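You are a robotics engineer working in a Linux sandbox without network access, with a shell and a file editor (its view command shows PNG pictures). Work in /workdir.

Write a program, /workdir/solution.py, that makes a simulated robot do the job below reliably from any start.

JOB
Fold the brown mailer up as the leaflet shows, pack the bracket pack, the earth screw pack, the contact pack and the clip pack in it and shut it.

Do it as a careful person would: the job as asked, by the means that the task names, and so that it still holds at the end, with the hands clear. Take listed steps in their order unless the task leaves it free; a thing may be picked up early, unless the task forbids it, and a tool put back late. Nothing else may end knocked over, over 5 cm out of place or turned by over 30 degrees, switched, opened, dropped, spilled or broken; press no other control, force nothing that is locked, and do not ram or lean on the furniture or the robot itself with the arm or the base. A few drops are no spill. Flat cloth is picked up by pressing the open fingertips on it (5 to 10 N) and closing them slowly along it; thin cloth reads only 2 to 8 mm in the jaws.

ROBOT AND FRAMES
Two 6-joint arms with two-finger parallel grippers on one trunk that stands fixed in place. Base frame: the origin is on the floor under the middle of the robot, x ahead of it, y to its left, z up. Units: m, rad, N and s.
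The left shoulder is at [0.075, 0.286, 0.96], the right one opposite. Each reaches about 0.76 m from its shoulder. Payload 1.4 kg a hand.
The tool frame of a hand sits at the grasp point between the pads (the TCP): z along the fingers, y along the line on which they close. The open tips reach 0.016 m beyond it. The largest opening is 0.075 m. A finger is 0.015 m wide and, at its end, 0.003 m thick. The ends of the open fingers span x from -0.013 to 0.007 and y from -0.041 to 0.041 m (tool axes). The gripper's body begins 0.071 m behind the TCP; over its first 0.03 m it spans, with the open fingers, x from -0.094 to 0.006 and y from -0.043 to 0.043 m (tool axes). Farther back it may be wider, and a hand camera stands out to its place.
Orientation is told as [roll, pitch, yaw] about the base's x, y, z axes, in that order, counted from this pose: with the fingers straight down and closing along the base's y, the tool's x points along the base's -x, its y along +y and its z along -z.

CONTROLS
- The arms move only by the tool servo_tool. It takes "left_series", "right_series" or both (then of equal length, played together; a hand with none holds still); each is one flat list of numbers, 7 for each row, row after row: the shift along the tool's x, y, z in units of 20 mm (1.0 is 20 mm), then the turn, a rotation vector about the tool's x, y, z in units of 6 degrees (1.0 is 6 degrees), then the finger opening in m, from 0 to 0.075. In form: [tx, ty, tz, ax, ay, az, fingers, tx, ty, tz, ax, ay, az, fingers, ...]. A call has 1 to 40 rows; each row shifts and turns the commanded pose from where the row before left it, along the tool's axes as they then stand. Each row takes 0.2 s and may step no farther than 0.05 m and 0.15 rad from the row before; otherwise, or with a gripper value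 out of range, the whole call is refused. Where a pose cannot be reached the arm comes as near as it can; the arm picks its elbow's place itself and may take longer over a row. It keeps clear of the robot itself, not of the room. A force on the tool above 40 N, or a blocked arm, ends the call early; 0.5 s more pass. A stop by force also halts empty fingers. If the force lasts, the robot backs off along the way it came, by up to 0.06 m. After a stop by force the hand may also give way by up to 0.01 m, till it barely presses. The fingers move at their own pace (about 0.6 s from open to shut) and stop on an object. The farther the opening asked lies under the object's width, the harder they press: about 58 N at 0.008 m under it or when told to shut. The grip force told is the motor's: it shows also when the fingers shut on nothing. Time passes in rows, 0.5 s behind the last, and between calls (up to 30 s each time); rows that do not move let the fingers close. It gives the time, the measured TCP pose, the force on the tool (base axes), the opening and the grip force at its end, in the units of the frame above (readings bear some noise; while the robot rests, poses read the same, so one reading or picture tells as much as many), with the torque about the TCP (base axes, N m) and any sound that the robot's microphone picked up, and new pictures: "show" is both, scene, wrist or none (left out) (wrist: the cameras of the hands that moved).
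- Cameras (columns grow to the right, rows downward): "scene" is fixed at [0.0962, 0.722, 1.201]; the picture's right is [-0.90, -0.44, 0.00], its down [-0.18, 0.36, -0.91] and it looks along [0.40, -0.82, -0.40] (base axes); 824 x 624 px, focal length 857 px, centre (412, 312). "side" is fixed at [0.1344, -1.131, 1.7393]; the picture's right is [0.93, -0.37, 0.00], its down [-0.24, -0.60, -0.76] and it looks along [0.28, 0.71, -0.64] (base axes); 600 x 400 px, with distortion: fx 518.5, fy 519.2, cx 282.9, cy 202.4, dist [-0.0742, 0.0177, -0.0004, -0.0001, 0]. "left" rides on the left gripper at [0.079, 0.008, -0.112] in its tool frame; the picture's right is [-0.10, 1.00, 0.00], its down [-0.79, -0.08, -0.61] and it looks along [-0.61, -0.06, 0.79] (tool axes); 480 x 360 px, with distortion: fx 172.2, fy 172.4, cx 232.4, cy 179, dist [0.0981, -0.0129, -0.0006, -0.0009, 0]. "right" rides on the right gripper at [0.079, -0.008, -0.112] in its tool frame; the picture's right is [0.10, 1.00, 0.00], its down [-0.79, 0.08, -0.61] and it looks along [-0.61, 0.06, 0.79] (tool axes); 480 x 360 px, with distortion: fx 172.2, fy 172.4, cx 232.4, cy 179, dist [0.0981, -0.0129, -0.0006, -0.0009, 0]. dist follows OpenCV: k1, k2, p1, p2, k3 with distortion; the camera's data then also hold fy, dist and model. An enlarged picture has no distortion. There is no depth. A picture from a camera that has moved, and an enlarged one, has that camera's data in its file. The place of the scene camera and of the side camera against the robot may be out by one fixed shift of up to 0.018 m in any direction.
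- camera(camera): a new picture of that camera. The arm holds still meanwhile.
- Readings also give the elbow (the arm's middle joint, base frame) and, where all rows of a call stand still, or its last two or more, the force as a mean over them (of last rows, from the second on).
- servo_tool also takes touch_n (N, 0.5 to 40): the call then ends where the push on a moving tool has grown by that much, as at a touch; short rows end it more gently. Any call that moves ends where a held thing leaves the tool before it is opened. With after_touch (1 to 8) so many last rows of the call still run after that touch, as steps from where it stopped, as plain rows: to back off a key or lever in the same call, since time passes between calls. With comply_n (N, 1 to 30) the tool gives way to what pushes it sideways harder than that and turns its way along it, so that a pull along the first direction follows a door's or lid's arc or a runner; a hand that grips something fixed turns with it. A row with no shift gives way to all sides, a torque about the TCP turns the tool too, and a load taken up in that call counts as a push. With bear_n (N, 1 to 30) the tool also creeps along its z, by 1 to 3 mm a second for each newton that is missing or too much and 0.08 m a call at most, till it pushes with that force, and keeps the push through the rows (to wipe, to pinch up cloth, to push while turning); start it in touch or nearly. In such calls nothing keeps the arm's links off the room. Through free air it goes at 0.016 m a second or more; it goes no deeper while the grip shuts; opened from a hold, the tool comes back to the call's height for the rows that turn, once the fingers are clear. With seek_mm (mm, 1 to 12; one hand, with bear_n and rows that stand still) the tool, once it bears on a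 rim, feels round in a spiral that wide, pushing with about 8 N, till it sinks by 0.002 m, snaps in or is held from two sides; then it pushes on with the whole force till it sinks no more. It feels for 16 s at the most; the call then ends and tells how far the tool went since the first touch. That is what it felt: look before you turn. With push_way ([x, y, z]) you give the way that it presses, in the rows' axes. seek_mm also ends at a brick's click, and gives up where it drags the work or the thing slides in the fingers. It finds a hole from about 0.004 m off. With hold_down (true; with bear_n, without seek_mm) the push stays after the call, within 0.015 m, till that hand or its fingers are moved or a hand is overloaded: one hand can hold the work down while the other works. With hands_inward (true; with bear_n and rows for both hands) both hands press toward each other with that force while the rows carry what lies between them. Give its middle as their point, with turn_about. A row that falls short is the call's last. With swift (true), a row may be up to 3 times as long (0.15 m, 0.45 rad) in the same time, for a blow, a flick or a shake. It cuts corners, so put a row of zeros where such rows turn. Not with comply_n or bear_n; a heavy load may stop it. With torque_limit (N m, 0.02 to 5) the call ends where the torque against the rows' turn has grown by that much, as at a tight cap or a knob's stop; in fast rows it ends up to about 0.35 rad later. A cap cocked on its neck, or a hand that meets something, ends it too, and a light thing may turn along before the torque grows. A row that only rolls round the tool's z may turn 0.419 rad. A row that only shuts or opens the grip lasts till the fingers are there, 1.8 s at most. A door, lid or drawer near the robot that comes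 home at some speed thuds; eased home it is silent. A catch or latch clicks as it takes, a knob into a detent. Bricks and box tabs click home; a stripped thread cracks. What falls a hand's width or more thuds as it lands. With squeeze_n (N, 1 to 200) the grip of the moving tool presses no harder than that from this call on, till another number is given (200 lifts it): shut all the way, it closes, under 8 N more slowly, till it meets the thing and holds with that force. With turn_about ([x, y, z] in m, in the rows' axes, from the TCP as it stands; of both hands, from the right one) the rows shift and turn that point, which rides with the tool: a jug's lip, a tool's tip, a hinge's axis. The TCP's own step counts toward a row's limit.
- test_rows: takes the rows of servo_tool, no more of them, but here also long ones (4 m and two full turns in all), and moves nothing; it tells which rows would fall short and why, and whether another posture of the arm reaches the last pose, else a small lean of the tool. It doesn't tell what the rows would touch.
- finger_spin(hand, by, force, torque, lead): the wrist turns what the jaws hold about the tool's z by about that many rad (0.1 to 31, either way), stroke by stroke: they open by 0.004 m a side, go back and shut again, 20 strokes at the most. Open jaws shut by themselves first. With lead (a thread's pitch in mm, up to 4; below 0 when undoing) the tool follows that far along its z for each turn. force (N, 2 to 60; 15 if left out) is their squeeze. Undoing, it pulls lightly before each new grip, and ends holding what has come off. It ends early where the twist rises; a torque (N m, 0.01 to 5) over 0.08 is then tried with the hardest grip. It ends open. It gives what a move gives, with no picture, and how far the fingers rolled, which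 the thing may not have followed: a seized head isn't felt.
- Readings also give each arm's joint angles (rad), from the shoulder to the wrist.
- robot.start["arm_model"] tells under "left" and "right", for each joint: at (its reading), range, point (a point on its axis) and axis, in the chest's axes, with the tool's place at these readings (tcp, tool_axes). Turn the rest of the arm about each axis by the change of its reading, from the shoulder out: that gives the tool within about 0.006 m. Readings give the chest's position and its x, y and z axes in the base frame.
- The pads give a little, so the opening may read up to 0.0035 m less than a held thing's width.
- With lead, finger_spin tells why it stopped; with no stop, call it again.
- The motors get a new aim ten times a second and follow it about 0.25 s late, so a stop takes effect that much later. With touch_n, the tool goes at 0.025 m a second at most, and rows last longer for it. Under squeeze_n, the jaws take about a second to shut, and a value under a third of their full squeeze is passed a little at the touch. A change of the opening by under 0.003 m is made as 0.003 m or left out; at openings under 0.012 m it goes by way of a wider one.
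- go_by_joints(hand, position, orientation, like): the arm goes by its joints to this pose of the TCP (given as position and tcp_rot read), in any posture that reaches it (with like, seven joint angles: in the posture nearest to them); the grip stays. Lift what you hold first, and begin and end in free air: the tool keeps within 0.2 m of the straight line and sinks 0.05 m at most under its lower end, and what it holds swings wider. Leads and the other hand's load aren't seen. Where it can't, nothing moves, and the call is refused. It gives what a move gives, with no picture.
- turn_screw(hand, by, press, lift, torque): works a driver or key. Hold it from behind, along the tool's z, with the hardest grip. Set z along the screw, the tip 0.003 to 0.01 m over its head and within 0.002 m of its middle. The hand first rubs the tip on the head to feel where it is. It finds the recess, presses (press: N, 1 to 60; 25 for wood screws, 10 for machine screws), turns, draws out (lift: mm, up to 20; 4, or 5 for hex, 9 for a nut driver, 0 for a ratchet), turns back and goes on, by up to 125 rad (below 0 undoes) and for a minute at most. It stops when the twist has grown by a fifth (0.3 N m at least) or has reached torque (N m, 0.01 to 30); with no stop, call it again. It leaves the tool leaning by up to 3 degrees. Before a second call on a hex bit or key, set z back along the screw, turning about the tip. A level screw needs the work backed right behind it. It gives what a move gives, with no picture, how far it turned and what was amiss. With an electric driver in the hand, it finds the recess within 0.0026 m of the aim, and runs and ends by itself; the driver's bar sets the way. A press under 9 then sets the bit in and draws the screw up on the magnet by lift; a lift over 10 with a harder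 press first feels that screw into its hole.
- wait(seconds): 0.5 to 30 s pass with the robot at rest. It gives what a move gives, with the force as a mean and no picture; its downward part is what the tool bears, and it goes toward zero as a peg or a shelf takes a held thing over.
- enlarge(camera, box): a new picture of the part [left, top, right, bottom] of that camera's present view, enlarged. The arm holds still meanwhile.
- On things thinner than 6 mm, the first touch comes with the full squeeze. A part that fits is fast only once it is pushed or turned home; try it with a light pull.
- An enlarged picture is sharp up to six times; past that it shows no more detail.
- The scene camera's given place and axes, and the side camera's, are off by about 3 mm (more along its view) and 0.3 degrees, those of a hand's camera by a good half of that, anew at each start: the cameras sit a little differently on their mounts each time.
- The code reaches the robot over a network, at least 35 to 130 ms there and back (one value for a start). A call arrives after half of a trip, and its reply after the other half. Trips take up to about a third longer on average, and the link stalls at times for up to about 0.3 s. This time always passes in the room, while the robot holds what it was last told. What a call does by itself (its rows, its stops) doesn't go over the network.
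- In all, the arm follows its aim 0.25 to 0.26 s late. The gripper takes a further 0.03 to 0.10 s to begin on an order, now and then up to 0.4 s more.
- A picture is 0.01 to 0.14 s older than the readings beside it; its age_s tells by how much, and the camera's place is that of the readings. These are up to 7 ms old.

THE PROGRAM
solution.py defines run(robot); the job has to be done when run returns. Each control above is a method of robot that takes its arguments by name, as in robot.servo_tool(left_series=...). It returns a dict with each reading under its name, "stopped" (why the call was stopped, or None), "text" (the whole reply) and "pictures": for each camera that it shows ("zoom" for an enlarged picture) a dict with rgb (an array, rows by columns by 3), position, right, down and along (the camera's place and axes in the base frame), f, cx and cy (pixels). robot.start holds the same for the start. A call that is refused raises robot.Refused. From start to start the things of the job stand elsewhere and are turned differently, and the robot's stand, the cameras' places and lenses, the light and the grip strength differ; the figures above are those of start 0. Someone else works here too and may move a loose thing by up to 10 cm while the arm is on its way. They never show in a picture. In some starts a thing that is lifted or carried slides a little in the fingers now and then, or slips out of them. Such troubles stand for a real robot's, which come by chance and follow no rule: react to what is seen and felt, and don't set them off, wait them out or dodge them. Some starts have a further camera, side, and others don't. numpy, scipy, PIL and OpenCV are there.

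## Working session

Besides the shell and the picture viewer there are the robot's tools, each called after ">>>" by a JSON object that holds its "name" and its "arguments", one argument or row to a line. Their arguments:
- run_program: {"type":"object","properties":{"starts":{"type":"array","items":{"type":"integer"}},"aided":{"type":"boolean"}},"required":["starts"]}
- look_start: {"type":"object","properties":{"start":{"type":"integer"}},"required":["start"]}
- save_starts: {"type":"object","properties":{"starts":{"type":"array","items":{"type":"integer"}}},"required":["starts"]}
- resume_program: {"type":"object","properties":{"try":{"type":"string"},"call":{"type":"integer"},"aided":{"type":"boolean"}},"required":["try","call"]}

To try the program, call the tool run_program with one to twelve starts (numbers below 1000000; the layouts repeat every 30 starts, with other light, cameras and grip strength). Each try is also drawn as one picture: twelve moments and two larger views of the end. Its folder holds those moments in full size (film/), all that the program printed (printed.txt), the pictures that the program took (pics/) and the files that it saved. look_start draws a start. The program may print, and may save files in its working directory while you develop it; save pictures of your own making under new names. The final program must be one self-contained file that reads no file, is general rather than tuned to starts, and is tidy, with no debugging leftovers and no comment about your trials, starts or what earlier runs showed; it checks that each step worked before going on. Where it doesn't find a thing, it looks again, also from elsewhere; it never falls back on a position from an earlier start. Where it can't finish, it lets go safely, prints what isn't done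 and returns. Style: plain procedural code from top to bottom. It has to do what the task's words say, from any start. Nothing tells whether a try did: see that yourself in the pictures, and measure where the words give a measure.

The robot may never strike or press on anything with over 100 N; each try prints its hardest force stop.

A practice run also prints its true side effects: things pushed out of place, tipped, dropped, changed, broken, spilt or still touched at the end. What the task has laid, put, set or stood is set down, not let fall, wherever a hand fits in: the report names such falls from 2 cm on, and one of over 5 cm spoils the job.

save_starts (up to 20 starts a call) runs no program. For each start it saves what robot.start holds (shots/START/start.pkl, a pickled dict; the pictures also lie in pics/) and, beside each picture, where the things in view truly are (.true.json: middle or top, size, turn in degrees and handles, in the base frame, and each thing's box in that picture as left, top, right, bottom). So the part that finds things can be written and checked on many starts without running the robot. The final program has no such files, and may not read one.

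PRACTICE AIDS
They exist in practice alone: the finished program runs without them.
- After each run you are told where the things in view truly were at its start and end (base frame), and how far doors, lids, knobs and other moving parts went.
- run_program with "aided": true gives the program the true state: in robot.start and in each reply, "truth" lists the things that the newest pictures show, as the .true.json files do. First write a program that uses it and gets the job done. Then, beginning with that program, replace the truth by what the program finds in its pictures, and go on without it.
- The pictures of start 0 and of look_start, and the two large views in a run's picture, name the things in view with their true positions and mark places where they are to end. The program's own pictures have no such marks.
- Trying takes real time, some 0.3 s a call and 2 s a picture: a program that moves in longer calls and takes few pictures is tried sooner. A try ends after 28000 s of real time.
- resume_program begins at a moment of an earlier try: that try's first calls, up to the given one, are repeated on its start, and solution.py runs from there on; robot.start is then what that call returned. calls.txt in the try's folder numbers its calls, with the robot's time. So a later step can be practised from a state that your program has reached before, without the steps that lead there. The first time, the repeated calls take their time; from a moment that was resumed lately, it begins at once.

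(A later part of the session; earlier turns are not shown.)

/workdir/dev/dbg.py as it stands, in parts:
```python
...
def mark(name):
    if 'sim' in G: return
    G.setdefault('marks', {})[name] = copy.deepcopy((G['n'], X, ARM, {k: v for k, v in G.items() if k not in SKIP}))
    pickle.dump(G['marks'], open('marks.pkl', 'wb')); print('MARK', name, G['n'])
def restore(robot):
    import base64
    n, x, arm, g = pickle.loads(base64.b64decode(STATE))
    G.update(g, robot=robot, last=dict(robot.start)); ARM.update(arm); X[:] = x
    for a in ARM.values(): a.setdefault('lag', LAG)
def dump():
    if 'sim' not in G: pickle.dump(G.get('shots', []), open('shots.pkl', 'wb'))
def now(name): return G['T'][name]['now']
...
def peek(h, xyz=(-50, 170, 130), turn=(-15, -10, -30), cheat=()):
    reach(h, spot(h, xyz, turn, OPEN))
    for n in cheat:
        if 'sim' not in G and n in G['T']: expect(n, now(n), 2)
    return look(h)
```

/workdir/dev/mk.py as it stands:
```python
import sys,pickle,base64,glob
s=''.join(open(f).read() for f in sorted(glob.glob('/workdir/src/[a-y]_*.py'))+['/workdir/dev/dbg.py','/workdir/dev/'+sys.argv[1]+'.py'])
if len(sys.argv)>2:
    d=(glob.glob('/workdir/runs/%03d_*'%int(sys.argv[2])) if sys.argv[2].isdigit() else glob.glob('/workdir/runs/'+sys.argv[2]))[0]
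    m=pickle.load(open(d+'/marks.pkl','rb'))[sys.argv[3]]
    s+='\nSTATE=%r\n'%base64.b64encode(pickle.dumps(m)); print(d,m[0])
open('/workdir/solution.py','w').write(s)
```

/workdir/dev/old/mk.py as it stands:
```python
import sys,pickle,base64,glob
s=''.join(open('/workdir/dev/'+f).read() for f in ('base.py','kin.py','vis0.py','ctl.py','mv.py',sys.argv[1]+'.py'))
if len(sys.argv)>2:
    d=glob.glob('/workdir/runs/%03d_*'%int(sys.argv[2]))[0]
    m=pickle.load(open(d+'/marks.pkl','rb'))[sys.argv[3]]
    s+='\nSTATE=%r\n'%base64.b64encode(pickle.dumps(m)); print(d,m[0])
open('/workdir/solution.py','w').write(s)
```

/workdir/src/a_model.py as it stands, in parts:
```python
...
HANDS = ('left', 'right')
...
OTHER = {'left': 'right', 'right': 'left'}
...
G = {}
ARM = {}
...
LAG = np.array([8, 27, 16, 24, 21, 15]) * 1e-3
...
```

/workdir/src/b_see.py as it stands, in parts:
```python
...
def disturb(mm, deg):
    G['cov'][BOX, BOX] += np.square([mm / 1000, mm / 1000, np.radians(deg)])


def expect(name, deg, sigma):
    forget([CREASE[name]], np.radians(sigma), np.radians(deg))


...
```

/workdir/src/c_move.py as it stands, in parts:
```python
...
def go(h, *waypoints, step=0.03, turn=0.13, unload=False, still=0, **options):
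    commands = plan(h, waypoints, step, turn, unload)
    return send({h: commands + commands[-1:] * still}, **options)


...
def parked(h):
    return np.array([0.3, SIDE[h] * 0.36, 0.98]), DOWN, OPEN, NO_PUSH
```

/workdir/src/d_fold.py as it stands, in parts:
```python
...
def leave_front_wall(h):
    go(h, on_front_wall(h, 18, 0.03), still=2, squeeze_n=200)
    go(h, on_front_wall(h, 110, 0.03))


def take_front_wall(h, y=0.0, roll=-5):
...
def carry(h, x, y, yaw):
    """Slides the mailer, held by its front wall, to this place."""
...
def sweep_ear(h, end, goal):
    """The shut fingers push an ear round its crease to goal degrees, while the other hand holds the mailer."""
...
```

```bash
cd /workdir; cat dev/osim.py; cat dev/lib.py dev/opt.py; cat dev/e17.py dev/e18.py dev/e19.py; cat /tmp/t.py; cat /tmp/o.py
```

```text
# offline physics stand-in for the robot (dev only); exec after lib.py
import mujoco, copy
START0=pickle.load(open('/workdir/shots/20/start.pkl','rb'))
KP=STIFFNESS; BAND=LAG
def panels():
    Pn={'base':(None,None,None,0,rect(-61.5,61.5,-103.2,103.2)),
        'front wall':('base',(-61.5,0),(0,1,0),200,rect(-124.6,-63,-100,100)),
        'back wall':('base',(61.5,0),(0,-1,0),200,rect(63,124.6,-100,100)),
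        'lid':('back wall',(124.6,0),(0,-1,0),185,rect(126,244.2,-92.3,92.3)),
        'tuck flap':('lid',(244.2,0),(0,-1,0),174,[(245.5,-87),(282,-87),(301,-76),(304,-65),(304,65),(301,76),(282,87),(245.5,87)])}
    for n,g in (('left',1),('right',-1)):
        m=lambda L,sx=1:[(sx*x,g*y) for x,y in L]
        ear=[(65.5,101),(122.5,101),(121,134),(106.5,156.8),(69,156.8),(65.5,153)]
        Pn[n+' front ear']=('front wall',(0,g*100),(g,0,0),57,m(ear,-1)); Pn[n+' back ear']=('back wall',(0,g*100),(g,0,0),57,m(ear))
        Pn[n+' outer wall']=('base',(0,g*103.2),(g,0,0),127,m(rect(-63.5,63.5,104.5,166.3)))
        Pn[n+' wall top']=(n+' outer wall',(0,g*166.3),(g,0,0),119,m(rect(-59.5,59.5,166.3,173)))
        Pn[n+' inner wall']=(n+' wall top',(0,g*173),(g,0,0),119,m([(-59.5,173),(59.5,173),(56,233.5),(-56,233.5)]))
        Pn[n+' lid wing']=('lid',(0,g*92.2),(g,0,0),111,m([(127,93),(131,106),(141,120),(158,133.5),(180,146),(220.5,146),(238.5,93)]))
    return Pn
OPANELS=panels()
def model(box=(0.42,0,0),mu=0.8,packs=()):
    meshes=[]; V=lambda a:' '.join('%.5f'%x for x in np.ravel(a))
    def mesh(p,name,cls):
        meshes.append('<mesh name="%s" vertex="%s"/>'%(name,V(p))); return '<geom name="%s" mesh="%s" class="%s"/>'%(name,name,cls)
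    arms=''
    for h in ('left','right'):
        a=ARM[h]; L,F=links(h); prev=np.zeros(3); s=''
        for k in range(6):
            c=a['point'][k]
            s+='<body name="%s%d" pos="%s" gravcomp="1"><inertial pos="0 0 0" mass="%g" diaginertia=".002 .002 .002"/><joint name="%s%d" axis="%s" armature="%g" damping="%g" frictionloss="%g" solimpfriction=".99 .999 .001" solreffriction=".005 1"/>'%(h,k,V(c-prev),[.1,1.,1.,.5,.4,.6][k],h,k,V(a['axis'][k]),.03 if k<3 else .005,6 if k<3 else 1.0,KP[k]*BAND[k]); prev=c
            for i,p in enumerate(L.get(k,[])): s+=mesh(p-c,'%s.l%d.%d'%(h[0],k,i),'arm')
        for sd,ps in F.items():
            s+='<body name="%sf%d" gravcomp="1"><inertial pos="0 0 0" mass=".05" diaginertia="1e-4 1e-4 1e-4"/><joint name="%sf%d" type="slide" axis="%s" armature="1" damping="60" range="0 .0375" solreflimit=".005 1"/>'%(h,sd,h,sd,V(sd*a['R'][:,1]))
            for i,p in enumerate(ps): s+=mesh(p-prev,'%s.f%+d.%d'%(h[0],sd,i),'arm')
            s+='</body>'
        arms+=s+'</body>'*6
    def panel(n,o):
        par,c,ax,L,poly=OPANELS[n]; c=np.array([*(c or (0,0)),0])/1000
        s='<body name="%s" pos="%s">'%(n,V(c-o))
        s+='<joint name="%s" axis="%s" range="-1.5 3.1" armature="2e-5" damping="%g" frictionloss="%g" stiffness="1"/>'%(n,V(ax),L*2e-5,L*2.5e-5) if par else '<freejoint/>'
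        s+=mesh(np.array([(x,y,z) for x,y in poly for z in (-1.45,1.45)])/1000-c,n,'card')
        return s+''.join(panel(k,c) for k in OPANELS if OPANELS[k][0]==n)+'</body>'
    b=panel('base',np.zeros(3))
    b=b.replace('<body name="base" pos="0.00000 0.00000 0.00000">','<body name="base" pos="%g %g .7415" euler="0 0 %g">'%(box[0],box[1],np.radians(box[2])))
    pk=''.join('<body name="%s" pos="%s" euler="0 0 %g"><freejoint/><geom name="%s" type="box" size="%s" class="card" density="500"/></body>'%(n,V([x,y,.74+sz[2]/2000]),np.radians(a),n,V(np.array(sz)/2000)) for n,sz,x,y,a in packs)
    eq=''.join('<joint joint1="%sf1" joint2="%sf-1" solref=".005 1"/>'%(h,h) for h in ARM)
    return mujoco.MjModel.from_xml_string('''<mujoco><compiler angle="radian"/><option timestep=".002" integrator="implicitfast" cone="elliptic" impratio="10"/>
<default><geom solref=".005 1" solimp=".98 .999 .001"/><default class="arm"><geom type="mesh" contype="2" conaffinity="1" friction="%g"/></default><default class="card"><geom type="mesh" contype="1" conaffinity="1" friction=".35" density="240"/></default></default>
<asset>%s</asset><worldbody><geom name="table" type="plane" size="1 1 1" pos="0 0 .74" friction=".35"/><geom name="slab" type="box" size=".125 .45 .03" pos=".035 0 .85" contype="0" conaffinity="0"/>%s%s%s</worldbody><equality>%s</equality></mujoco>'''%(mu,''.join(meshes),arms,b,pk,eq))
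class Kin:
    def __init__(s,m):
        s.m=m; s.d=mujoco.MjData(m); nm=[m.geom(i).name for i in range(m.ngeom)]; s.nm=nm
        s.g={h:[i for i,n in enumerate(nm) if n.startswith(h[0]+'.')] for h in ARM}; s.slab=nm.index('slab')
        s.adr={h:m.joint(h+'0').qposadr[0] for h in ARM}; s.cards=[nm.index(n) for n in OPANELS]
    def put(s,h,q,w):
        s.d.qpos[s.adr[h]:s.adr[h]+6]=q-ARM[h]['at']; s.d.qpos[s.adr[h]+6:s.adr[h]+8]=w/2
    def dist(s,A,B,mx=0.08):
        m,d=s.m,s.d; A=np.array(A); B=np.array(B)
        lo=np.linalg.norm(d.geom_xpos[A][:,None]-d.geom_xpos[B],axis=2)-m.geom_rbound[A][:,None]-m.geom_rbound[B]; best=(mx,None,None)
        for k in np.argsort(lo,axis=None):
            i,j=divmod(k,len(B))
            if lo[i,j]>best[0]: break
            x=mujoco.mj_geomDistance(m,d,A[i],B[j],mx,None)
            if x==0: x=mujoco.mj_geomDistance(m,d,B[j],A[i],mx*1.7,None)
            if x==0: continue
            if x<best[0]: best=(x,s.nm[A[i]],s.nm[B[j]])
        return best
    def gaps(s):
        mujoco.mj_kinematics(s.m,s.d)
        return s.dist(s.g['left'],s.g['right']), min(s.dist([i for i in s.g[h] if '.l1' not in s.nm[i]],[s.slab]) for h in ARM)
class Sim:
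    def __init__(s,box=(0.42,0,0),mu=0.8,packs=(),keep=0.55,stiff=1.0,off=None,folds=None):
        load_arms(START0); s.m=m=model(box,mu,packs); s.d=d=mujoco.MjData(m); s.K=Kin(m); s.keep=keep
        s.hn=[n for n in OPANELS if OPANELS[n][0]]; s.j=np.array([m.joint(n).id for n in s.hn]); s.qa=m.jnt_qposadr[s.j]
        s.ty=np.array([OPANELS[n][3] for n in s.hn])*1e-3*stiff; s.top=np.zeros(len(s.j)); s.rest=np.zeros(len(s.j))
        s.off=off or {h:np.zeros(6) for h in ARM}; s.packs=[p[0] for p in packs]
        s.q={h:ARM[h]['at'].copy() for h in ARM}; s.aim={h:s.q[h].copy() for h in ARM}; s.cmd={h:fk(h,s.q[h]) for h in ARM}
        s.w={h:.075 for h in ARM}; s.wa=dict(s.w); s.sq={h:58. for h in ARM}
        s.adr=s.K.adr; s.dof={h:m.joint(h+'0').dofadr[0] for h in ARM}
        for h in ARM: d.qpos[s.adr[h]+6:s.adr[h]+8]=.0375; d.qpos[s.adr[h]:s.adr[h]+6]=s.off[h]
        for n,a in (folds or {}).items():
            i=s.hn.index(n); s.rest[i]=d.qpos[s.qa[i]]=np.radians(a); s.top[i]=np.radians(a/keep+9.5)
        s.touch={}; s.warn={}; s.frames=[]; s.peak=np.zeros(len(s.j)); s.crease(); mujoco.mj_forward(m,d)
        s.start=dict(s.reply(),arm_model=START0['arm_model']); s.start['chest position']=START0['chest position']
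    def crease(s):
        th=s.d.qpos[s.qa]; y=np.radians(9.5); s.top=np.maximum(s.top,np.abs(th)); rng=y+(1-s.keep)*np.maximum(s.top-y,0)
        s.rest=np.clip(s.rest,th-rng,th+np.minimum(rng,np.radians(42))); s.peak=np.maximum(s.peak,th)
        s.m.qpos_spring[s.qa]=s.rest; s.m.jnt_stiffness[s.j]=s.ty*(1+.25*np.exp(-np.maximum(s.top-y,0)/.3))/rng
    def read(s,h): return s.d.qpos[s.adr[h]:s.adr[h]+6]+ARM[h]['at']-s.off[h]
    def run(s,T,q1=None):
        m,d=s.m,s.d; n=int(round(T/.004)); q0=dict(s.q)
        for i in range(n):
            for h in ARM:
                if q1 and h in q1: s.q[h]=q0[h]+(q1[h]-q0[h])*(i+1)/n
                s.aim[h]+=(s.q[h]-s.aim[h])*.035; k=s.dof[h]
                d.qfrc_applied[k:k+6]=KP*(s.aim[h]-s.read(h))
                w=2*d.qpos[s.adr[h]+6]; s.wa[h]+=np.clip(s.w[h]-(.008 if s.w[h]==0 else 0)-s.wa[h],-5e-4,5e-4)
                d.qfrc_applied[k+6:k+8]=np.clip((s.wa[h]-w)*7000,-s.sq[h],40)
            s.crease(); mujoco.mj_step(m,d,2)
            if i%10==0:
                f=np.zeros(6); tot={}
                for c in range(d.ncon):
                    a,b=(s.K.nm[g] for g in d.contact.geom[c])
                    if a[1]=='.' or b[1]=='.' or (a in s.packs)!=(b in s.packs) and 'table' not in (a,b):
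                        mujoco.mj_contactForce(m,d,c,f); k=tuple(sorted((a,b),key=lambda x:x[1]!='.')); tot[k]=tot.get(k,0)+f[0]
                for k,v in tot.items():
                    if v>.15: s.touch[k]=max(s.touch.get(k,0),v)
    def reply(s,**k):
        r=dict(stopped=None,text='',pictures={},t=s.d.time,**k)
        for h in ARM:
            q=s.read(h); p,R=fk(h,q); J=fk(h,q,True)[2]
            r[h+'_position']=list(p); r[h+'_tcp_rot']=list(Rotation.from_matrix(R@DOWN).as_euler('xyz')); r[h+'_joint angles']=list(np.insert(q,2,0))
            r[h+'_gripper_width']=max(0,2*s.d.qpos[s.adr[h]+6]); r[h+'_contact_force']=''
        b=s.d.body('base'); R=b.xmat.reshape(3,3)
        r['truth']=[dict(name='brown mailer',centre=np.round(b.xpos,4).tolist(),yaw=round(float(np.degrees(np.arctan2(R[1,0],R[0,0]))-90),1),tilt=round(float(np.degrees(np.arccos(min(1,R[2,2])))),1))]
        r['truth']+=[dict(name='brown mailer '+n,now=float(np.degrees(s.d.qpos[a])),centre=s.d.body(n).xipos.tolist()) for n,a in zip(s.hn,s.qa)]
        for n in s.packs: R=s.d.body(n).xmat.reshape(3,3); r['truth'].append(dict(name=n,centre=np.round(s.d.body(n).xpos,4).tolist(),yaw=float(np.degrees(np.arctan2(R[1,0],R[0,0])))))
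        return r
    def servo_tool(s,left_series=None,right_series=None,squeeze_n=None,**k):
        rows={h:np.reshape(x,(-1,7)) for h,x in (('left',left_series),('right',right_series)) if x is not None}
        for h in rows:
            if squeeze_n: s.sq[h]=min(58,squeeze_n)
        for i in range(len(next(iter(rows.values())))):
            q1={}
            for h,x in rows.items():
                p,R=s.cmd[h]; s.cmd[h]=(p+R@x[i,:3]*.02,R@expr(x[i,3:6]*np.radians(6))); s.w[h]=x[i,6]
                q1[h],e=ik(h,*s.cmd[h],s.q[h])
                if e>1e-3: s.warn['reach '+h]=max(s.warn.get('reach '+h,0),round(e*1000))
            s.run(.2,q1)
            for h in ARM: s.K.put(h,s.read(h)+s.off[h],2*s.d.qpos[s.adr[h]+6])
            for x,a,b in s.K.gaps():
                if x<.015 and x!=0: s.warn[a+'/'+b]=min(s.warn.get(a+'/'+b,99),round(x*1000))
        s.run(.56); return s.reply()
    def wait(s,seconds): s.run(min(seconds,1)); return s.reply()
    def camera(s,**k): return s.reply()
    enlarge=camera
    def news(s):
        t=' '.join('%s>%s:%.0f'%(a,''.join(w[0] for w in b.split()) if ' ' in b else b,v) for (a,b),v in sorted(s.touch.items())); w=dict(s.warn); s.touch={}; s.warn={}
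        return t+(' WARN %s'%w if w else '')
    def snap(s,tag=''):
        m,d=s.m,s.d; P=[]
        for i,n in enumerate(s.K.nm):
            if n=='table': continue
            if m.geom_type[i]==7: k=m.geom_dataid[i]; v=m.mesh_vert[m.mesh_vertadr[k]:m.mesh_vertadr[k]+m.mesh_vertnum[k]]
            else: v=boxp(*[(-x,x) for x in m.geom_size[i]])
            P.append((n,v@d.geom_xmat[i].reshape(3,3).T+d.geom_xpos[i]))
        s.frames.append((tag,P))
    def film(s,views=((200,35),),cols=4,S=330,span=.5,c=None):
        ims=[]
        for tag,P in s.frames:
          for az,el in views:
            a,e=np.radians([az,el]); f=np.array([np.cos(e)*np.cos(a),np.cos(e)*np.sin(a),np.sin(e)]); r=np.array([-np.sin(a),np.cos(a),0]); u=np.cross(f,r)
            im=np.full((S,S,3),240,np.uint8); o=np.array(c if c is not None else dict(P)['base'].mean(0)+[0,0,.08])
            for n,v in sorted(P,key=lambda x:x[1].mean(0)@f if x[0]!='base' else -9):
                if n=='slab' or '.l1' in n: continue
                H=(cv2.convexHull(np.float32(np.c_[(v-o)@r,-(v-o)@u]*S/span+S/2))*8).astype(np.int32); ov=im.copy()
                col=(200,120,120) if n[:2]=='l.' else (120,170,120) if n[:2]=='r.' else (110,170,215) if n in OPANELS else (90,90,230)
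                cv2.fillConvexPoly(ov,H,col,cv2.LINE_AA,3); im=cv2.addWeighted(ov,.6,im,.4,0); cv2.polylines(im,[H],True,(30,30,30),1,cv2.LINE_AA,3)
            cv2.putText(im,str(tag),(3,14),0,.5,(0,0,200),1); ims.append(im)
        ims+=[ims[0]*0]*(-len(ims)%cols)
        cv2.imwrite('/tmp/l.png',np.vstack([np.hstack(ims[i:i+cols]) for i in range(0,len(ims),cols)]))
def osetup(**k):
    S=Sim(**k); G.clear(); begin(S); G['sim']=S; PLAY[:]=0
    go_both({h:[parked(h)] for h in HANDS}); look('left')
    return S
import sys,glob
for f in sorted(glob.glob('/workdir/src/[a-y]_*.py'))+['/workdir/dev/dbg.py','/workdir/dev/geo.py']: exec(compile(open(f).read(),f,'exec'))
# orientation search along a path (dev only); exec after osim
import itertools
def set_state(S, folds):
    K=S.K; d=K.d; d.qpos[:]=S.d.qpos
    for n,a in folds.items(): d.qpos[S.qa[S.hn.index(n)]]=np.radians(a)
def clearance(S,h,wp,q0,ignore=(),tipskip=True):
    """(score mm, what, q)"""
    K=S.K; q,short=motor_for(h,wp[0],wp[1],q0)
    if short>1e-3: return -50-short*1e3,'ik',q0
    lo,hi=ARM[h]['range'].T; m=np.minimum(q-lo,hi-q); m[2]=(m[2]-.25)/2
    K.put(h,q,wp[2]); mujoco.mj_kinematics(K.m,K.d)
    mine=[i for i in K.g[h] if '.l1' not in K.nm[i]]
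    cards=[i for i in K.cards if K.nm[i] not in ignore]
    body=[i for i in mine if '.f' not in K.nm[i] or K.nm[i][-1]=='2']
    near=[i for i in cards if K.nm[i] in ('base',) or 'outer' in K.nm[i] or 'inner' in K.nm[i] or 'top' in K.nm[i]] if tipskip else []
    out=[(m.min()*.15,'J%d'%(m.argmin()+1),''),K.dist(mine,[i for i in cards if i not in near],.04),K.dist(body,near+[i for i in K.cards if K.nm[i] in ignore]+[K.nm.index('table')],.04)]
    a=K.dist(mine,[K.slab],.06); out.append((a[0]-.012,*a[1:]))
    a=K.dist(mine,K.g[OTHER[h]],.06); out.append((a[0]-.005,*a[1:]))
    b=min(out,key=lambda x:x[0]); return b[0]*1e3,'%s/%s'%b[1:],q
def search(S,h,stations,grid,jump=1,extra=None):
    """stations: list of (make(turn)->waypoint, folds, ignore). grid: three lists. Maximises the least clearance, then the sum."""
    shape=tuple(map(len,grid)); T=[];W=[]
    for make,folds,ignore in stations:
        set_state(S,folds); t=np.zeros(shape); w={}; q0=ARM[h]['q']
        for ix in np.ndindex(shape):
            turn=tuple(g[i] for g,i in zip(grid,ix)); wp=make(turn)
            if wp is None: t[ix],w[ix]=-99,'no'; continue
            t[ix],w[ix],_=clearance(S,h,wp,q0,ignore)
        T.append(t);W.append(w)
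    cost=[np.exp(-np.clip(t,-30,40)/6) for t in T]; acc=[cost[0]]; back=[]
    for c in cost[1:]:
        a=np.full(shape,1e18); b={}
        for ix in np.ndindex(shape):
            for dx in itertools.product(range(-jump,jump+1),repeat=3):
                j=tuple(np.add(ix,dx))
                if min(j)<0 or any(np.greater_equal(j,shape)): continue
                v=acc[-1][j]+c[ix]+.01*np.abs(dx).sum()
                if v<a[ix]: a[ix]=v;b[ix]=j
        acc.append(a);back.append(b)
    ix=np.unravel_index(acc[-1].argmin(),shape); path=[ix]
    for b in back[::-1]: path.append(b[path[-1]])
    for k,ix in enumerate(path[::-1]): print(k,tuple(g[i] for g,i in zip(grid,ix)),'%.0f'%T[k][ix],W[k][ix])
turned=pitched
def run(robot):
    restore(robot); G['min']=1.5
    carry('right',.40,-.02,22)
    fold_back_wall()
    expect('back wall',80,6); expect('lid',0,3); disturb(5,2)
    for h in HANDS:
        reach(h,spot(h,(-60,200,150),(-25,-25,-30),OPEN)); look(h)
    mark('back'); dump()
def run(robot):
    restore(robot); G['min']=1.5
    go('left', parked('left'))
    for h in HANDS:
        o=OTHER[h]
        take_front_wall(o,55,-25)
        if h=='left': carry(o,.415,0,0)
        disturb(3,1.5); peek(h)
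        sweep_ear(h,'back',172); disturb(2,1); peek(h,cheat=[h+' back ear'])
        sweep_ear(h,'front',163); disturb(2,1); peek(h,cheat=[h+' front ear'])
        leave_front_wall(o); disturb(2,1); peek(o); peek(h)
        mark('ears_'+h); dump()
def run(robot):
    restore(robot); G['min']=1.5
    expect('back wall',59,3); expect('right back ear',93,5)
    go('right', parked('right')); go('left', parked('left'))
    for h in HANDS[:1]:
        o=OTHER[h]
        take_front_wall(o,45,-25)
        disturb(3,1.5); peek(h); mark('held_'+h)
        G['film']='scene'
        roll_side(h,h=='left')
        G['film']=None
        for n,a in (('outer wall',90),('wall top',90),('inner wall',90),('front ear',90),('back ear',90)): expect(h+' '+n,a,3)
        expect('back wall',86,4); disturb(3,1.5); peek(h); note('side')
        leave_front_wall(o); disturb(2,1); peek(o); peek(h); note('left')
        mark('side_'+h); dump()
exec(open('/workdir/dev/lib.py').read()); exec(open('/workdir/dev/osim.py').read())
S=osetup(box=(.415,0,0),mu=.6,folds={'front wall':82,'back wall':float(sys.argv[1]),'lid':6})
if sys.argv[2]=='1':
    press('right',(-30,203),(0,-15,0),.048,above=100); push_back_wall('left',152,5)
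else:
    take_front_wall('right',45,-25); look('left'); push_back_wall('left',100,1)
S.film(((140,30),),4,380,.6)
exec(open('/workdir/dev/lib.py').read()); exec(open('/workdir/dev/osim.py').read()); exec(open('/workdir/dev/opt.py').read())
S=osetup(box=eval(sys.argv[1]),mu=.6,folds={'front wall':82,'back wall':82,'lid':6})
take_front_wall('right',55,-25); look('left'); h='left'
st=[]
for deg,fold,out in ((0,80,20),(10,88,6),(30,90,6),(50,90,6),(70,86,6),(90,82,6),(115,76,6),(140,70,6),(160,68,6)):
    inward, side = np.array([-sin(fold), 0, cos(fold)]), np.array([0, 1.0, 0])
    x, z = arc(61.5, 1, fold, 24, 0); normal = sin(deg) * side - cos(deg) * inward
    point = (x, 100, z) + 42 * (cos(deg) * side + sin(deg) * inward) + out * normal
    def make(t,point=point,normal=normal):
        R=turned(h,*t); B=box_axes().T@R
        top=max((-(B@np.array(v))@normal)/np.linalg.norm(v) for v in itertools.product((2,-52),(-13,13),(-62,)))
        return spot(h,point,R) if top<.35 else None
    st.append((make,{'back wall':fold,'left back ear':deg},('left back ear',)+(('back wall',) if deg>130 else ())))
search(S,h,st,([10,0,-10,-20,-30,-40,-50],[-20,-30,-40,-50,-58],[40,20,0,-20,-40,-60,-80,-100]))
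```

View /workdir/start0/pics/000_scene.png

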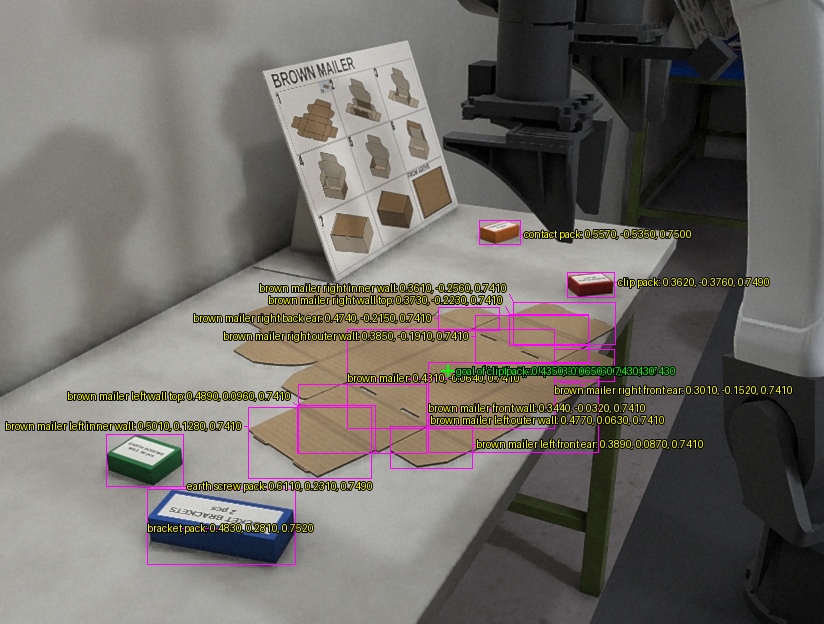

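```bash
cd /workdir/dev; cat > e20.py <<'EOF'
def run(robot):
    restore(robot); G['min']=1.5
    for a in ARM.values(): a.setdefault('lag', LAG)
    go('left', parked('left'))
    for h in HANDS:
        o=OTHER[h]
        take_front_wall(o,55,-25)
        if h=='left': carry(o,.415,0,0)
        disturb(3,1.5); expect('back wall',now('back wall'),3); peek(h)
        sweep_ear(h,'back',150); disturb(2,1); peek(h,cheat=[h+' back ear','back wall'])
        sweep_ear(h,'front',138); disturb(2,1); peek(h,cheat=[h+' front ear','back wall'])
        leave_front_wall(o); disturb(2,1); peek(o); peek(h)
        mark('ears_'+h); dump()
EOF
python mk.py e20 30 back
```

```text
/workdir/runs/030_start20 175
```

>>> {"name": "resume_program", "arguments": {
  "try": "030_start20",
  "call": 175,
  "aided": true
}}

```text
start 20: the program ran to its end; ended at 411 s after 79 calls; force stops 0; side effects: none; picture: runs/033_start20/film.png
truly, at the start (base frame, m): brown mailer middle [0.391, 0.021, 0.741], turned -93.0 degrees; bracket pack middle [0.426, 0.355, 0.752], turned -137.0 degrees; brown mailer inside top [0.395, 0.021, 0.743], turned -93.0 degrees; earth screw pack middle [0.582, 0.207, 0.749], turned -159.0 degrees; contact pack middle [0.422, -0.367, 0.75], turned -88.0 degrees; clip pack middle [0.504, -0.269, 0.749], turned 121.0 degrees; brown mailer left front ear middle [0.306, 0.153, 0.741], turned to -0.0 degrees (shut 90.0, open 0.0); brown mailer front wall middle [0.298, 0.026, 0.741], turned to 0.0 degrees (shut 90.0, open 0.0); brown mailer left outer wall middle [0.398, 0.156, 0.741], turned to 0.0 degrees (shut 90.0, open 0.0); brown mailer right front ear middle [0.293, -0.101, 0.741], turned to -0.0 degrees (shut 90.0,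 open 0.0); brown mailer left wall top middle [0.399, 0.191, 0.741], turned to 0.0 degrees (shut 90.0, open 0.0); brown mailer right outer wall middle [0.384, -0.113, 0.741], turned to 0.0 degrees (shut 90.0, open 0.0); brown mailer right wall top middle [0.383, -0.148, 0.741], turned to 0.0 degrees (shut 90.0, open 0.0); brown mailer left inner wall middle [0.401, 0.225, 0.741], turned to 0.0 degrees (shut 90.0, open 0.0); brown mailer right inner wall middle [0.381, -0.182, 0.741], turned to 0.0 degrees (shut 90.0, open 0.0); brown mailer left back ear middle [0.489, 0.144, 0.741], turned to 0.0 degrees (shut 90.0, open 0.0)
truly, at the end (base frame, m): brown mailer middle [0.42, -0.009, 0.741], turned -93.0 degrees; bracket pack middle [0.426, 0.355, 0.752], turned -137.0 degrees; brown mailer inside top [0.424, -0.009, 0.743], turned -93.0 degrees; earth screw pack middle [0.576, 0.216, 0.749], turned -172.0 degrees; contact pack middle [0.422, -0.367, 0.75], turned -88.0 degrees; clip pack middle [0.507, -0.272, 0.749], turned 115.0 degrees; brown mailer right front ear middle [0.376, -0.109, 0.775], turned to 83.9 degrees (shut 90.0, open 0.0); brown mailer left front ear middle [0.387, 0.094, 0.775], turned to 88.2 degrees (shut 90.0, open 0.0); brown mailer left wall top middle [0.429, 0.161, 0.742], turned to 0.1 degrees (shut 90.0, open 0.0); brown mailer right wall top middle [0.41, -0.178, 0.742], turned to -0.4 degrees (shut 90.0, open 0.0); brown mailer left inner wall middle [0.43, 0.195, 0.742], turned to -0.0 degrees (shut 90.0, open 0.0); brown mailer right inner wall middle [0.409, -0.212, 0.742], turned to 0.3 degrees (shut 90.0, open 0.0); brown mailer left outer wall middle [0.427, 0.126, 0.742], turned to 0.2 degrees (shut 90.0, open 0.0); brown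 mailer right outer wall middle [0.412, -0.143, 0.742], turned to 0.3 degrees (shut 90.0, open 0.0); brown mailer left back ear middle [0.479, 0.093, 0.781], turned to 80.3 degrees (shut 90.0, open 0.0); brown mailer left lid wing middle [0.546, 0.1, 0.85], turned to 1.2 degrees (shut 90.0, open 0.0)
truly, parts that move: brown mailer left front ear turns from 90 (shut) to 0 (open) degrees: -0 at the start, -4.3 to 153.5 on the way, 88.2 at the end; brown mailer front wall turns from 90 (shut) to 0 (open) degrees: 0 at the start, 0 to 84.1 on the way, 83.4 at the end; brown mailer left outer wall turns from 90 (shut) to 0 (open) degrees: 0 at the start, 0 to 0.2 on the way, 0.2 at the end; brown mailer right front ear turns from 90 (shut) to 0 (open) degrees: -0 at the start, -4.3 to 146.6 on the way, 83.9 at the end; brown mailer left wall top turns from 90 (shut) to 0 (open) degrees: 0 at the start, 0 to 0.1 on the way, 0.1 at the end; brown mailer right outer wall turns from 90 (shut) to 0 (open) degrees: 0 at the start, 0 to 0.7 on the way, 0.3 at the end; brown mailer right wall top turns from 90 (shut) to 0 (open) degrees: 0 at the start, -0.4 to 0 on the way, -0.4 at the end; brown mailer left inner wall turns from 90 (shut) to 0 (open) degrees: 0 at the start, 0 to 0 on the way, -0 at the end
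 -8 1 a-3 t0 
 look#2 l True 0.90 moved [-7.8  0.9 -0.2] fwa=84/82 bwa=64/64 li=7/? lfea=88/88 lbea=80/? rfea=0/-4
 look#3 r True 0.85 moved [-0.   1.3 -1.5] fwa=84/? bwa=65/? li=7/? lfea=88/88 lbea=80/80 rfea=0/-4
 look#4 l True 0.85 moved [ 0.6 -0.9  0.1] fwa=84/? bwa=65/? li=7/? lfea=88/88 lbea=81/80 rfea=0/-4
MARK ears_left 216
grip l [-61.1  55.9  21.6] e [2 1 0] w2.1 bwa=65 fwa=83 lbea=80 lfea=88 rfea=-4 | 420 -10 1 a-4 t0 
 look#5 r True 0.85 moved [4.5 1.3 0.6] fwa=84/83 bwa=65/65 li=7/? lfea=88/88 lbea=81/80 rfea=-0/-4
behind r [103.2 149.2  31.6] e [13 -9 15] w0.0 fwa=84 lbea=80 lfea=88 rbea=-5 | 419 -6 1 a-2 t0 
36 r [ 47.7 131.2  34. ] e [-7  4  2] w0.0 fwa=84 lfea=88 rbea=-2 rfea=-4 | 418 -6 1 a-2 t0 
84 r [ 35.2 100.   49.1] e [-3 10  6] w0.0 fwa=84 lfea=88 rbea=-2 rfea=-4 | 418 -6 1 a-3 t0 
130 r [42.1 74.8 41.8] e [-5  3 -3] w0.0 bwa=58 fwa=84 lfea=88 rbea=-2 rfea=-4 | 418 -7 1 a-3 t0 
follow r [49.  70.6 37.9] e [-2  1 -2] w0.0 bwa=58 fwa=84 lfea=88 rbea=-2 rfea=-4 | 418 -7 1 a-3 t0 
follow r [56.  67.9 38.9] e [1 0 1] w0.0 bwa=58 fwa=84 lfea=88 li=7 rfea=-4 | 418 -7 1 a-3 t0 
follow r [54.5 68.2 37.1] e [ 0  0 -1] w0.0 bwa=58 fwa=84 lfea=88 rfea=-4 | 418 -7 1 a-3 t0 
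done r [ 44.6 136.3  81.9] e [ 2 -2  3] w0.0 fwa=84 lfea=88 rfea=-4 | 418 -8 1 a-3 t0 
 look#6 r True 0.85 moved [-0.1 -0.5  0.1] fwa=84/84 bwa=58/58 li=7/? lfea=88/88 lbea=81/80 rfea=-0/-4
behind r [-83.7 140.7  30. ] e [ 1 -1 -3] w0.0 fwa=84 lbea=80 lfea=88 rfea=-4 | 418 -8 1 a-3 t0  TIGHT r3:0.59
36 r [-48.  134.9  36.5] e [-2  1 -1] w0.0 fwa=84 lbea=80 lfea=88 rfea=35 | 420 -8 1 a-2 t0 
84 r [-27.6 109.1  38.9] e [-2  1  0] w0.0 fwa=84 lbea=80 lfea=88 rfea=77 | 420 -8 1 a-2 t0 
118 r [-27.4  89.7  37.3] e [ 0 -3 -1] w0.0 fwa=84 lbea=80 lfea=88 rfea=112 | 420 -8 1 a-3 t0 
follow r [-31.7  82.4  37. ] e [-1 -3 -1] w0.0 fwa=84 lbea=80 lfea=88 rfea=128 | 420 -8 1 a-3 t0 
follow r [-35.1  76.2  36.7] e [-1 -2 -1] w0.0 fwa=84 lbea=80 lfea=88 rfea=142 | 420 -8 1 a-3 t0 
follow r [-35.2  73.9  37.5] e [-1  0  0] w0.0 fwa=84 lbea=80 lfea=88 rfea=145 | 420 -8 1 a-3 t0 
done r [-29.8 136.1  78.8] e [ 3 -2  0] w0.0 fwa=84 lbea=80 lfea=88 rfea=84 | 420 -8 1 a-3 t0 
 look#7 r True 0.88 moved [-2.1  0.3 -0.1] fwa=84/84 bwa=59/58 li=7/? lfea=88/88 lbea=81/80 rfea=84/84
 look#8 l True 0.89 moved [-0.  -1.2 -0.3] fwa=84/? bwa=59/? li=7/? lfea=88/88 lbea=81/80 rfea=84/84
 look#9 r True 0.87 moved [-0.1  0.8 -0.3] fwa=84/? bwa=59/? li=7/? lfea=88/88 lbea=81/80 rfea=84/84
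MARK ears_right 254
```

```bash
cd /workdir; head -40 runs/033_start20/printed.txt; ls runs/033_start20/film
```

```text
grip r [-57.2  55.4  23.3] e [6 0 2] w2.1 bwa=76 fwa=83 lfea=-4 li=7 rfea=-4 | 399 -17 1 a20 t0  TIGHT l3:0.50
 look#0 l True 0.87 moved [-6.4  0.2 -0.4] fwa=84/82 bwa=76/75 li=7/? lfea=-0/-4 rfea=0/-4
behind l [ 93.9 137.1  27.8] e [ 7 -3  6] w0.0 fwa=82 rfea=-4 | 417 -4 2 a-1 t1 
36 l [ 43.6 137.8  16.8] e [ -5   2 -14] w0.0 fwa=83 lbea=39 lfea=-4 rfea=-4 | 414 -2 1 a0 t0 
84 l [ 21.4 108.   27.1] e [ -9  -2 -10] w0.0 fwa=83 lbea=87 lfea=-4 rfea=-4 | 415 -4 1 a-1 t0 
130 l [37.2 76.8 34.1] e [-2 -1 -7] w0.0 bwa=74 fwa=82 lbea=127 lfea=-4 rfea=-4 | 415 -5 1 a-1 t0 
follow l [49.2 70.  42.9] e [ 5 -2  5] w0.0 bwa=66 fwa=82 lbea=135 lfea=-4 li=7 rfea=-4 | 416 -5 1 a-2 t0 
follow l [48.6 67.7 38.2] e [0 0 2] w0.0 bwa=64 fwa=82 lbea=138 lfea=-4 li=7 rfea=-4 | 416 -5 1 a-2 t0 
follow l [49.6 68.4 36.4] e [1 0 0] w0.0 bwa=64 fwa=82 lbea=139 lfea=-4 li=7 rfea=-4 | 417 -5 1 a-2 t0 
done l [ 40.8 134.7  69.1] e [ 5  1 -5] w0.0 fwa=82 lbea=80 lfea=-4 rfea=-4 | 417 -5 1 a-2 t0 
 look#1 l True 0.88 moved [-1.9  1.3  0.5] fwa=84/82 bwa=64/? li=7/? lfea=-0/-4 lbea=80/? rfea=0/-4
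behind l [-81.2 143.5  32.4] e [4 4 0] w0.0 fwa=82 lbea=80 lfea=-2 rfea=-4 | 417 -5 1 a-2 t0  TIGHT l3:0.59
36 l [-44.8 137.5  37.5] e [2 2 0] w0.0 fwa=82 lbea=80 lfea=33 rfea=-4 | 421 -8 1 a-3 t0 
84 l [-25.  107.9  41.3] e [ 1 -2  2] w0.0 fwa=82 lbea=80 lfea=78 rfea=-4 | 421 -8 1 a-3 t0 
118 l [-27.2  86.9  40.2] e [0 1 2] w0.0 bwa=64 fwa=82 lbea=80 lfea=119 rfea=-4 | 421 -8 1 a-3 t0 
follow l [-31.9  80.9  39.4] e [-1  2  1] w0.0 bwa=64 fwa=82 lbea=80 lfea=137 rfea=-4 | 421 -8 1 a-3 t0 
follow l [-33.5  73.6  38.3] e [ 0 -1  1] w0.0 bwa=64 fwa=82 lbea=80 lfea=149 rfea=-4 | 421 -8 1 a-3 t0 
follow l [-35.1  71.7  38.4] e [-1 -2  1] w0.0 bwa=64 fwa=82 lbea=80 lfea=153 rfea=-4 | 421 -8 1 a-3 t0 
done l [-30.5 137.   71.9] e [ 2  3 -6] w0.0 fwa=82 lbea=80 lfea=88 rfea=-4 | 421 -8 1 a-3 t0 
 look#2 l True 0.90 moved [-7.8  0.9 -0.2] fwa=84/82 bwa=64/64 li=7/? lfea=88/88 lbea=80/? rfea=0/-4
 look#3 r True 0.85 moved [-0.   1.3 -1.5] fwa=84/? bwa=65/? li=7/? lfea=88/88 lbea=80/80 rfea=0/-4
 look#4 l True 0.85 moved [ 0.6 -0.9  0.1] fwa=84/? bwa=65/? li=7/? lfea=88/88 lbea=81/80 rfea=0/-4
MARK ears_left 216
grip l [-61.1  55.9  21.6] e [2 1 0] w2.1 bwa=65 fwa=83 lbea=80 lfea=88 rfea=-4 | 420 -10 1 a-4 t0 
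 look#5 r True 0.85 moved [4.5 1.3 0.6] fwa=84/83 bwa=65/65 li=7/? lfea=88/88 lbea=81/80 rfea=-0/-4
behind r [103.2 149.2  31.6] e [13 -9 15] w0.0 fwa=84 lbea=80 lfea=88 rbea=-5 | 419 -6 1 a-2 t0 
36 r [ 47.7 131.2  34. ] e [-7  4  2] w0.0 fwa=84 lfea=88 rbea=-2 rfea=-4 | 418 -6 1 a-2 t0 
84 r [ 35.2 100.   49.1] e [-3 10  6] w0.0 fwa=84 lfea=88 rbea=-2 rfea=-4 | 418 -6 1 a-3 t0 
130 r [42.1 74.8 41.8] e [-5  3 -3] w0.0 bwa=58 fwa=84 lfea=88 rbea=-2 rfea=-4 | 418 -7 1 a-3 t0 
follow r [49.  70.6 37.9] e [-2  1 -2] w0.0 bwa=58 fwa=84 lfea=88 rbea=-2 rfea=-4 | 418 -7 1 a-3 t0 
follow r [56.  67.9 38.9] e [1 0 1] w0.0 bwa=58 fwa=84 lfea=88 li=7 rfea=-4 | 418 -7 1 a-3 t0 
follow r [54.5 68.2 37.1] e [ 0  0 -1] w0.0 bwa=58 fwa=84 lfea=88 rfea=-4 | 418 -7 1 a-3 t0 
done r [ 44.6 136.3  81.9] e [ 2 -2  3] w0.0 fwa=84 lfea=88 rfea=-4 | 418 -8 1 a-3 t0 
 look#6 r True 0.85 moved [-0.1 -0.5  0.1] fwa=84/84 bwa=58/58 li=7/? lfea=88/88 lbea=81/80 rfea=-0/-4
behind r [-83.7 140.7  30. ] e [ 1 -1 -3] w0.0 fwa=84 lbea=80 lfea=88 rfea=-4 | 418 -8 1 a-3 t0  TIGHT r3:0.59
36 r [-48.  134.9  36.5] e [-2  1 -1] w0.0 fwa=84 lbea=80 lfea=88 rfea=35 | 420 -8 1 a-2 t0 
84 r [-27.6 109.1  38.9] e [-2  1  0] w0.0 fwa=84 lbea=80 lfea=88 rfea=77 | 420 -8 1 a-2 t0 
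118 r [-27.4  89.7  37.3] e [ 0 -3 -1] w0.0 fwa=84 lbea=80 lfea=88 rfea=112 | 420 -8 1 a-3 t0 
follow r [-31.7  82.4  37. ] e [-1 -3 -1] w0.0 fwa=84 lbea=80 lfea=88 rfea=128 | 420 -8 1 a-3 t0 
follow r [-35.1  76.2  36.7] e [-1 -2 -1] w0.0 fwa=84 lbea=80 lfea=88 rfea=142 | 420 -8 1 a-3 t0 
00_277s.png
01_294s.png
02_294s.png
03_312s.png
04_329s.png
05_348s.png
06_348s.png
07_366s.png
08_387s.png
09_409s.png
10_409s.png
11_411s.png
```

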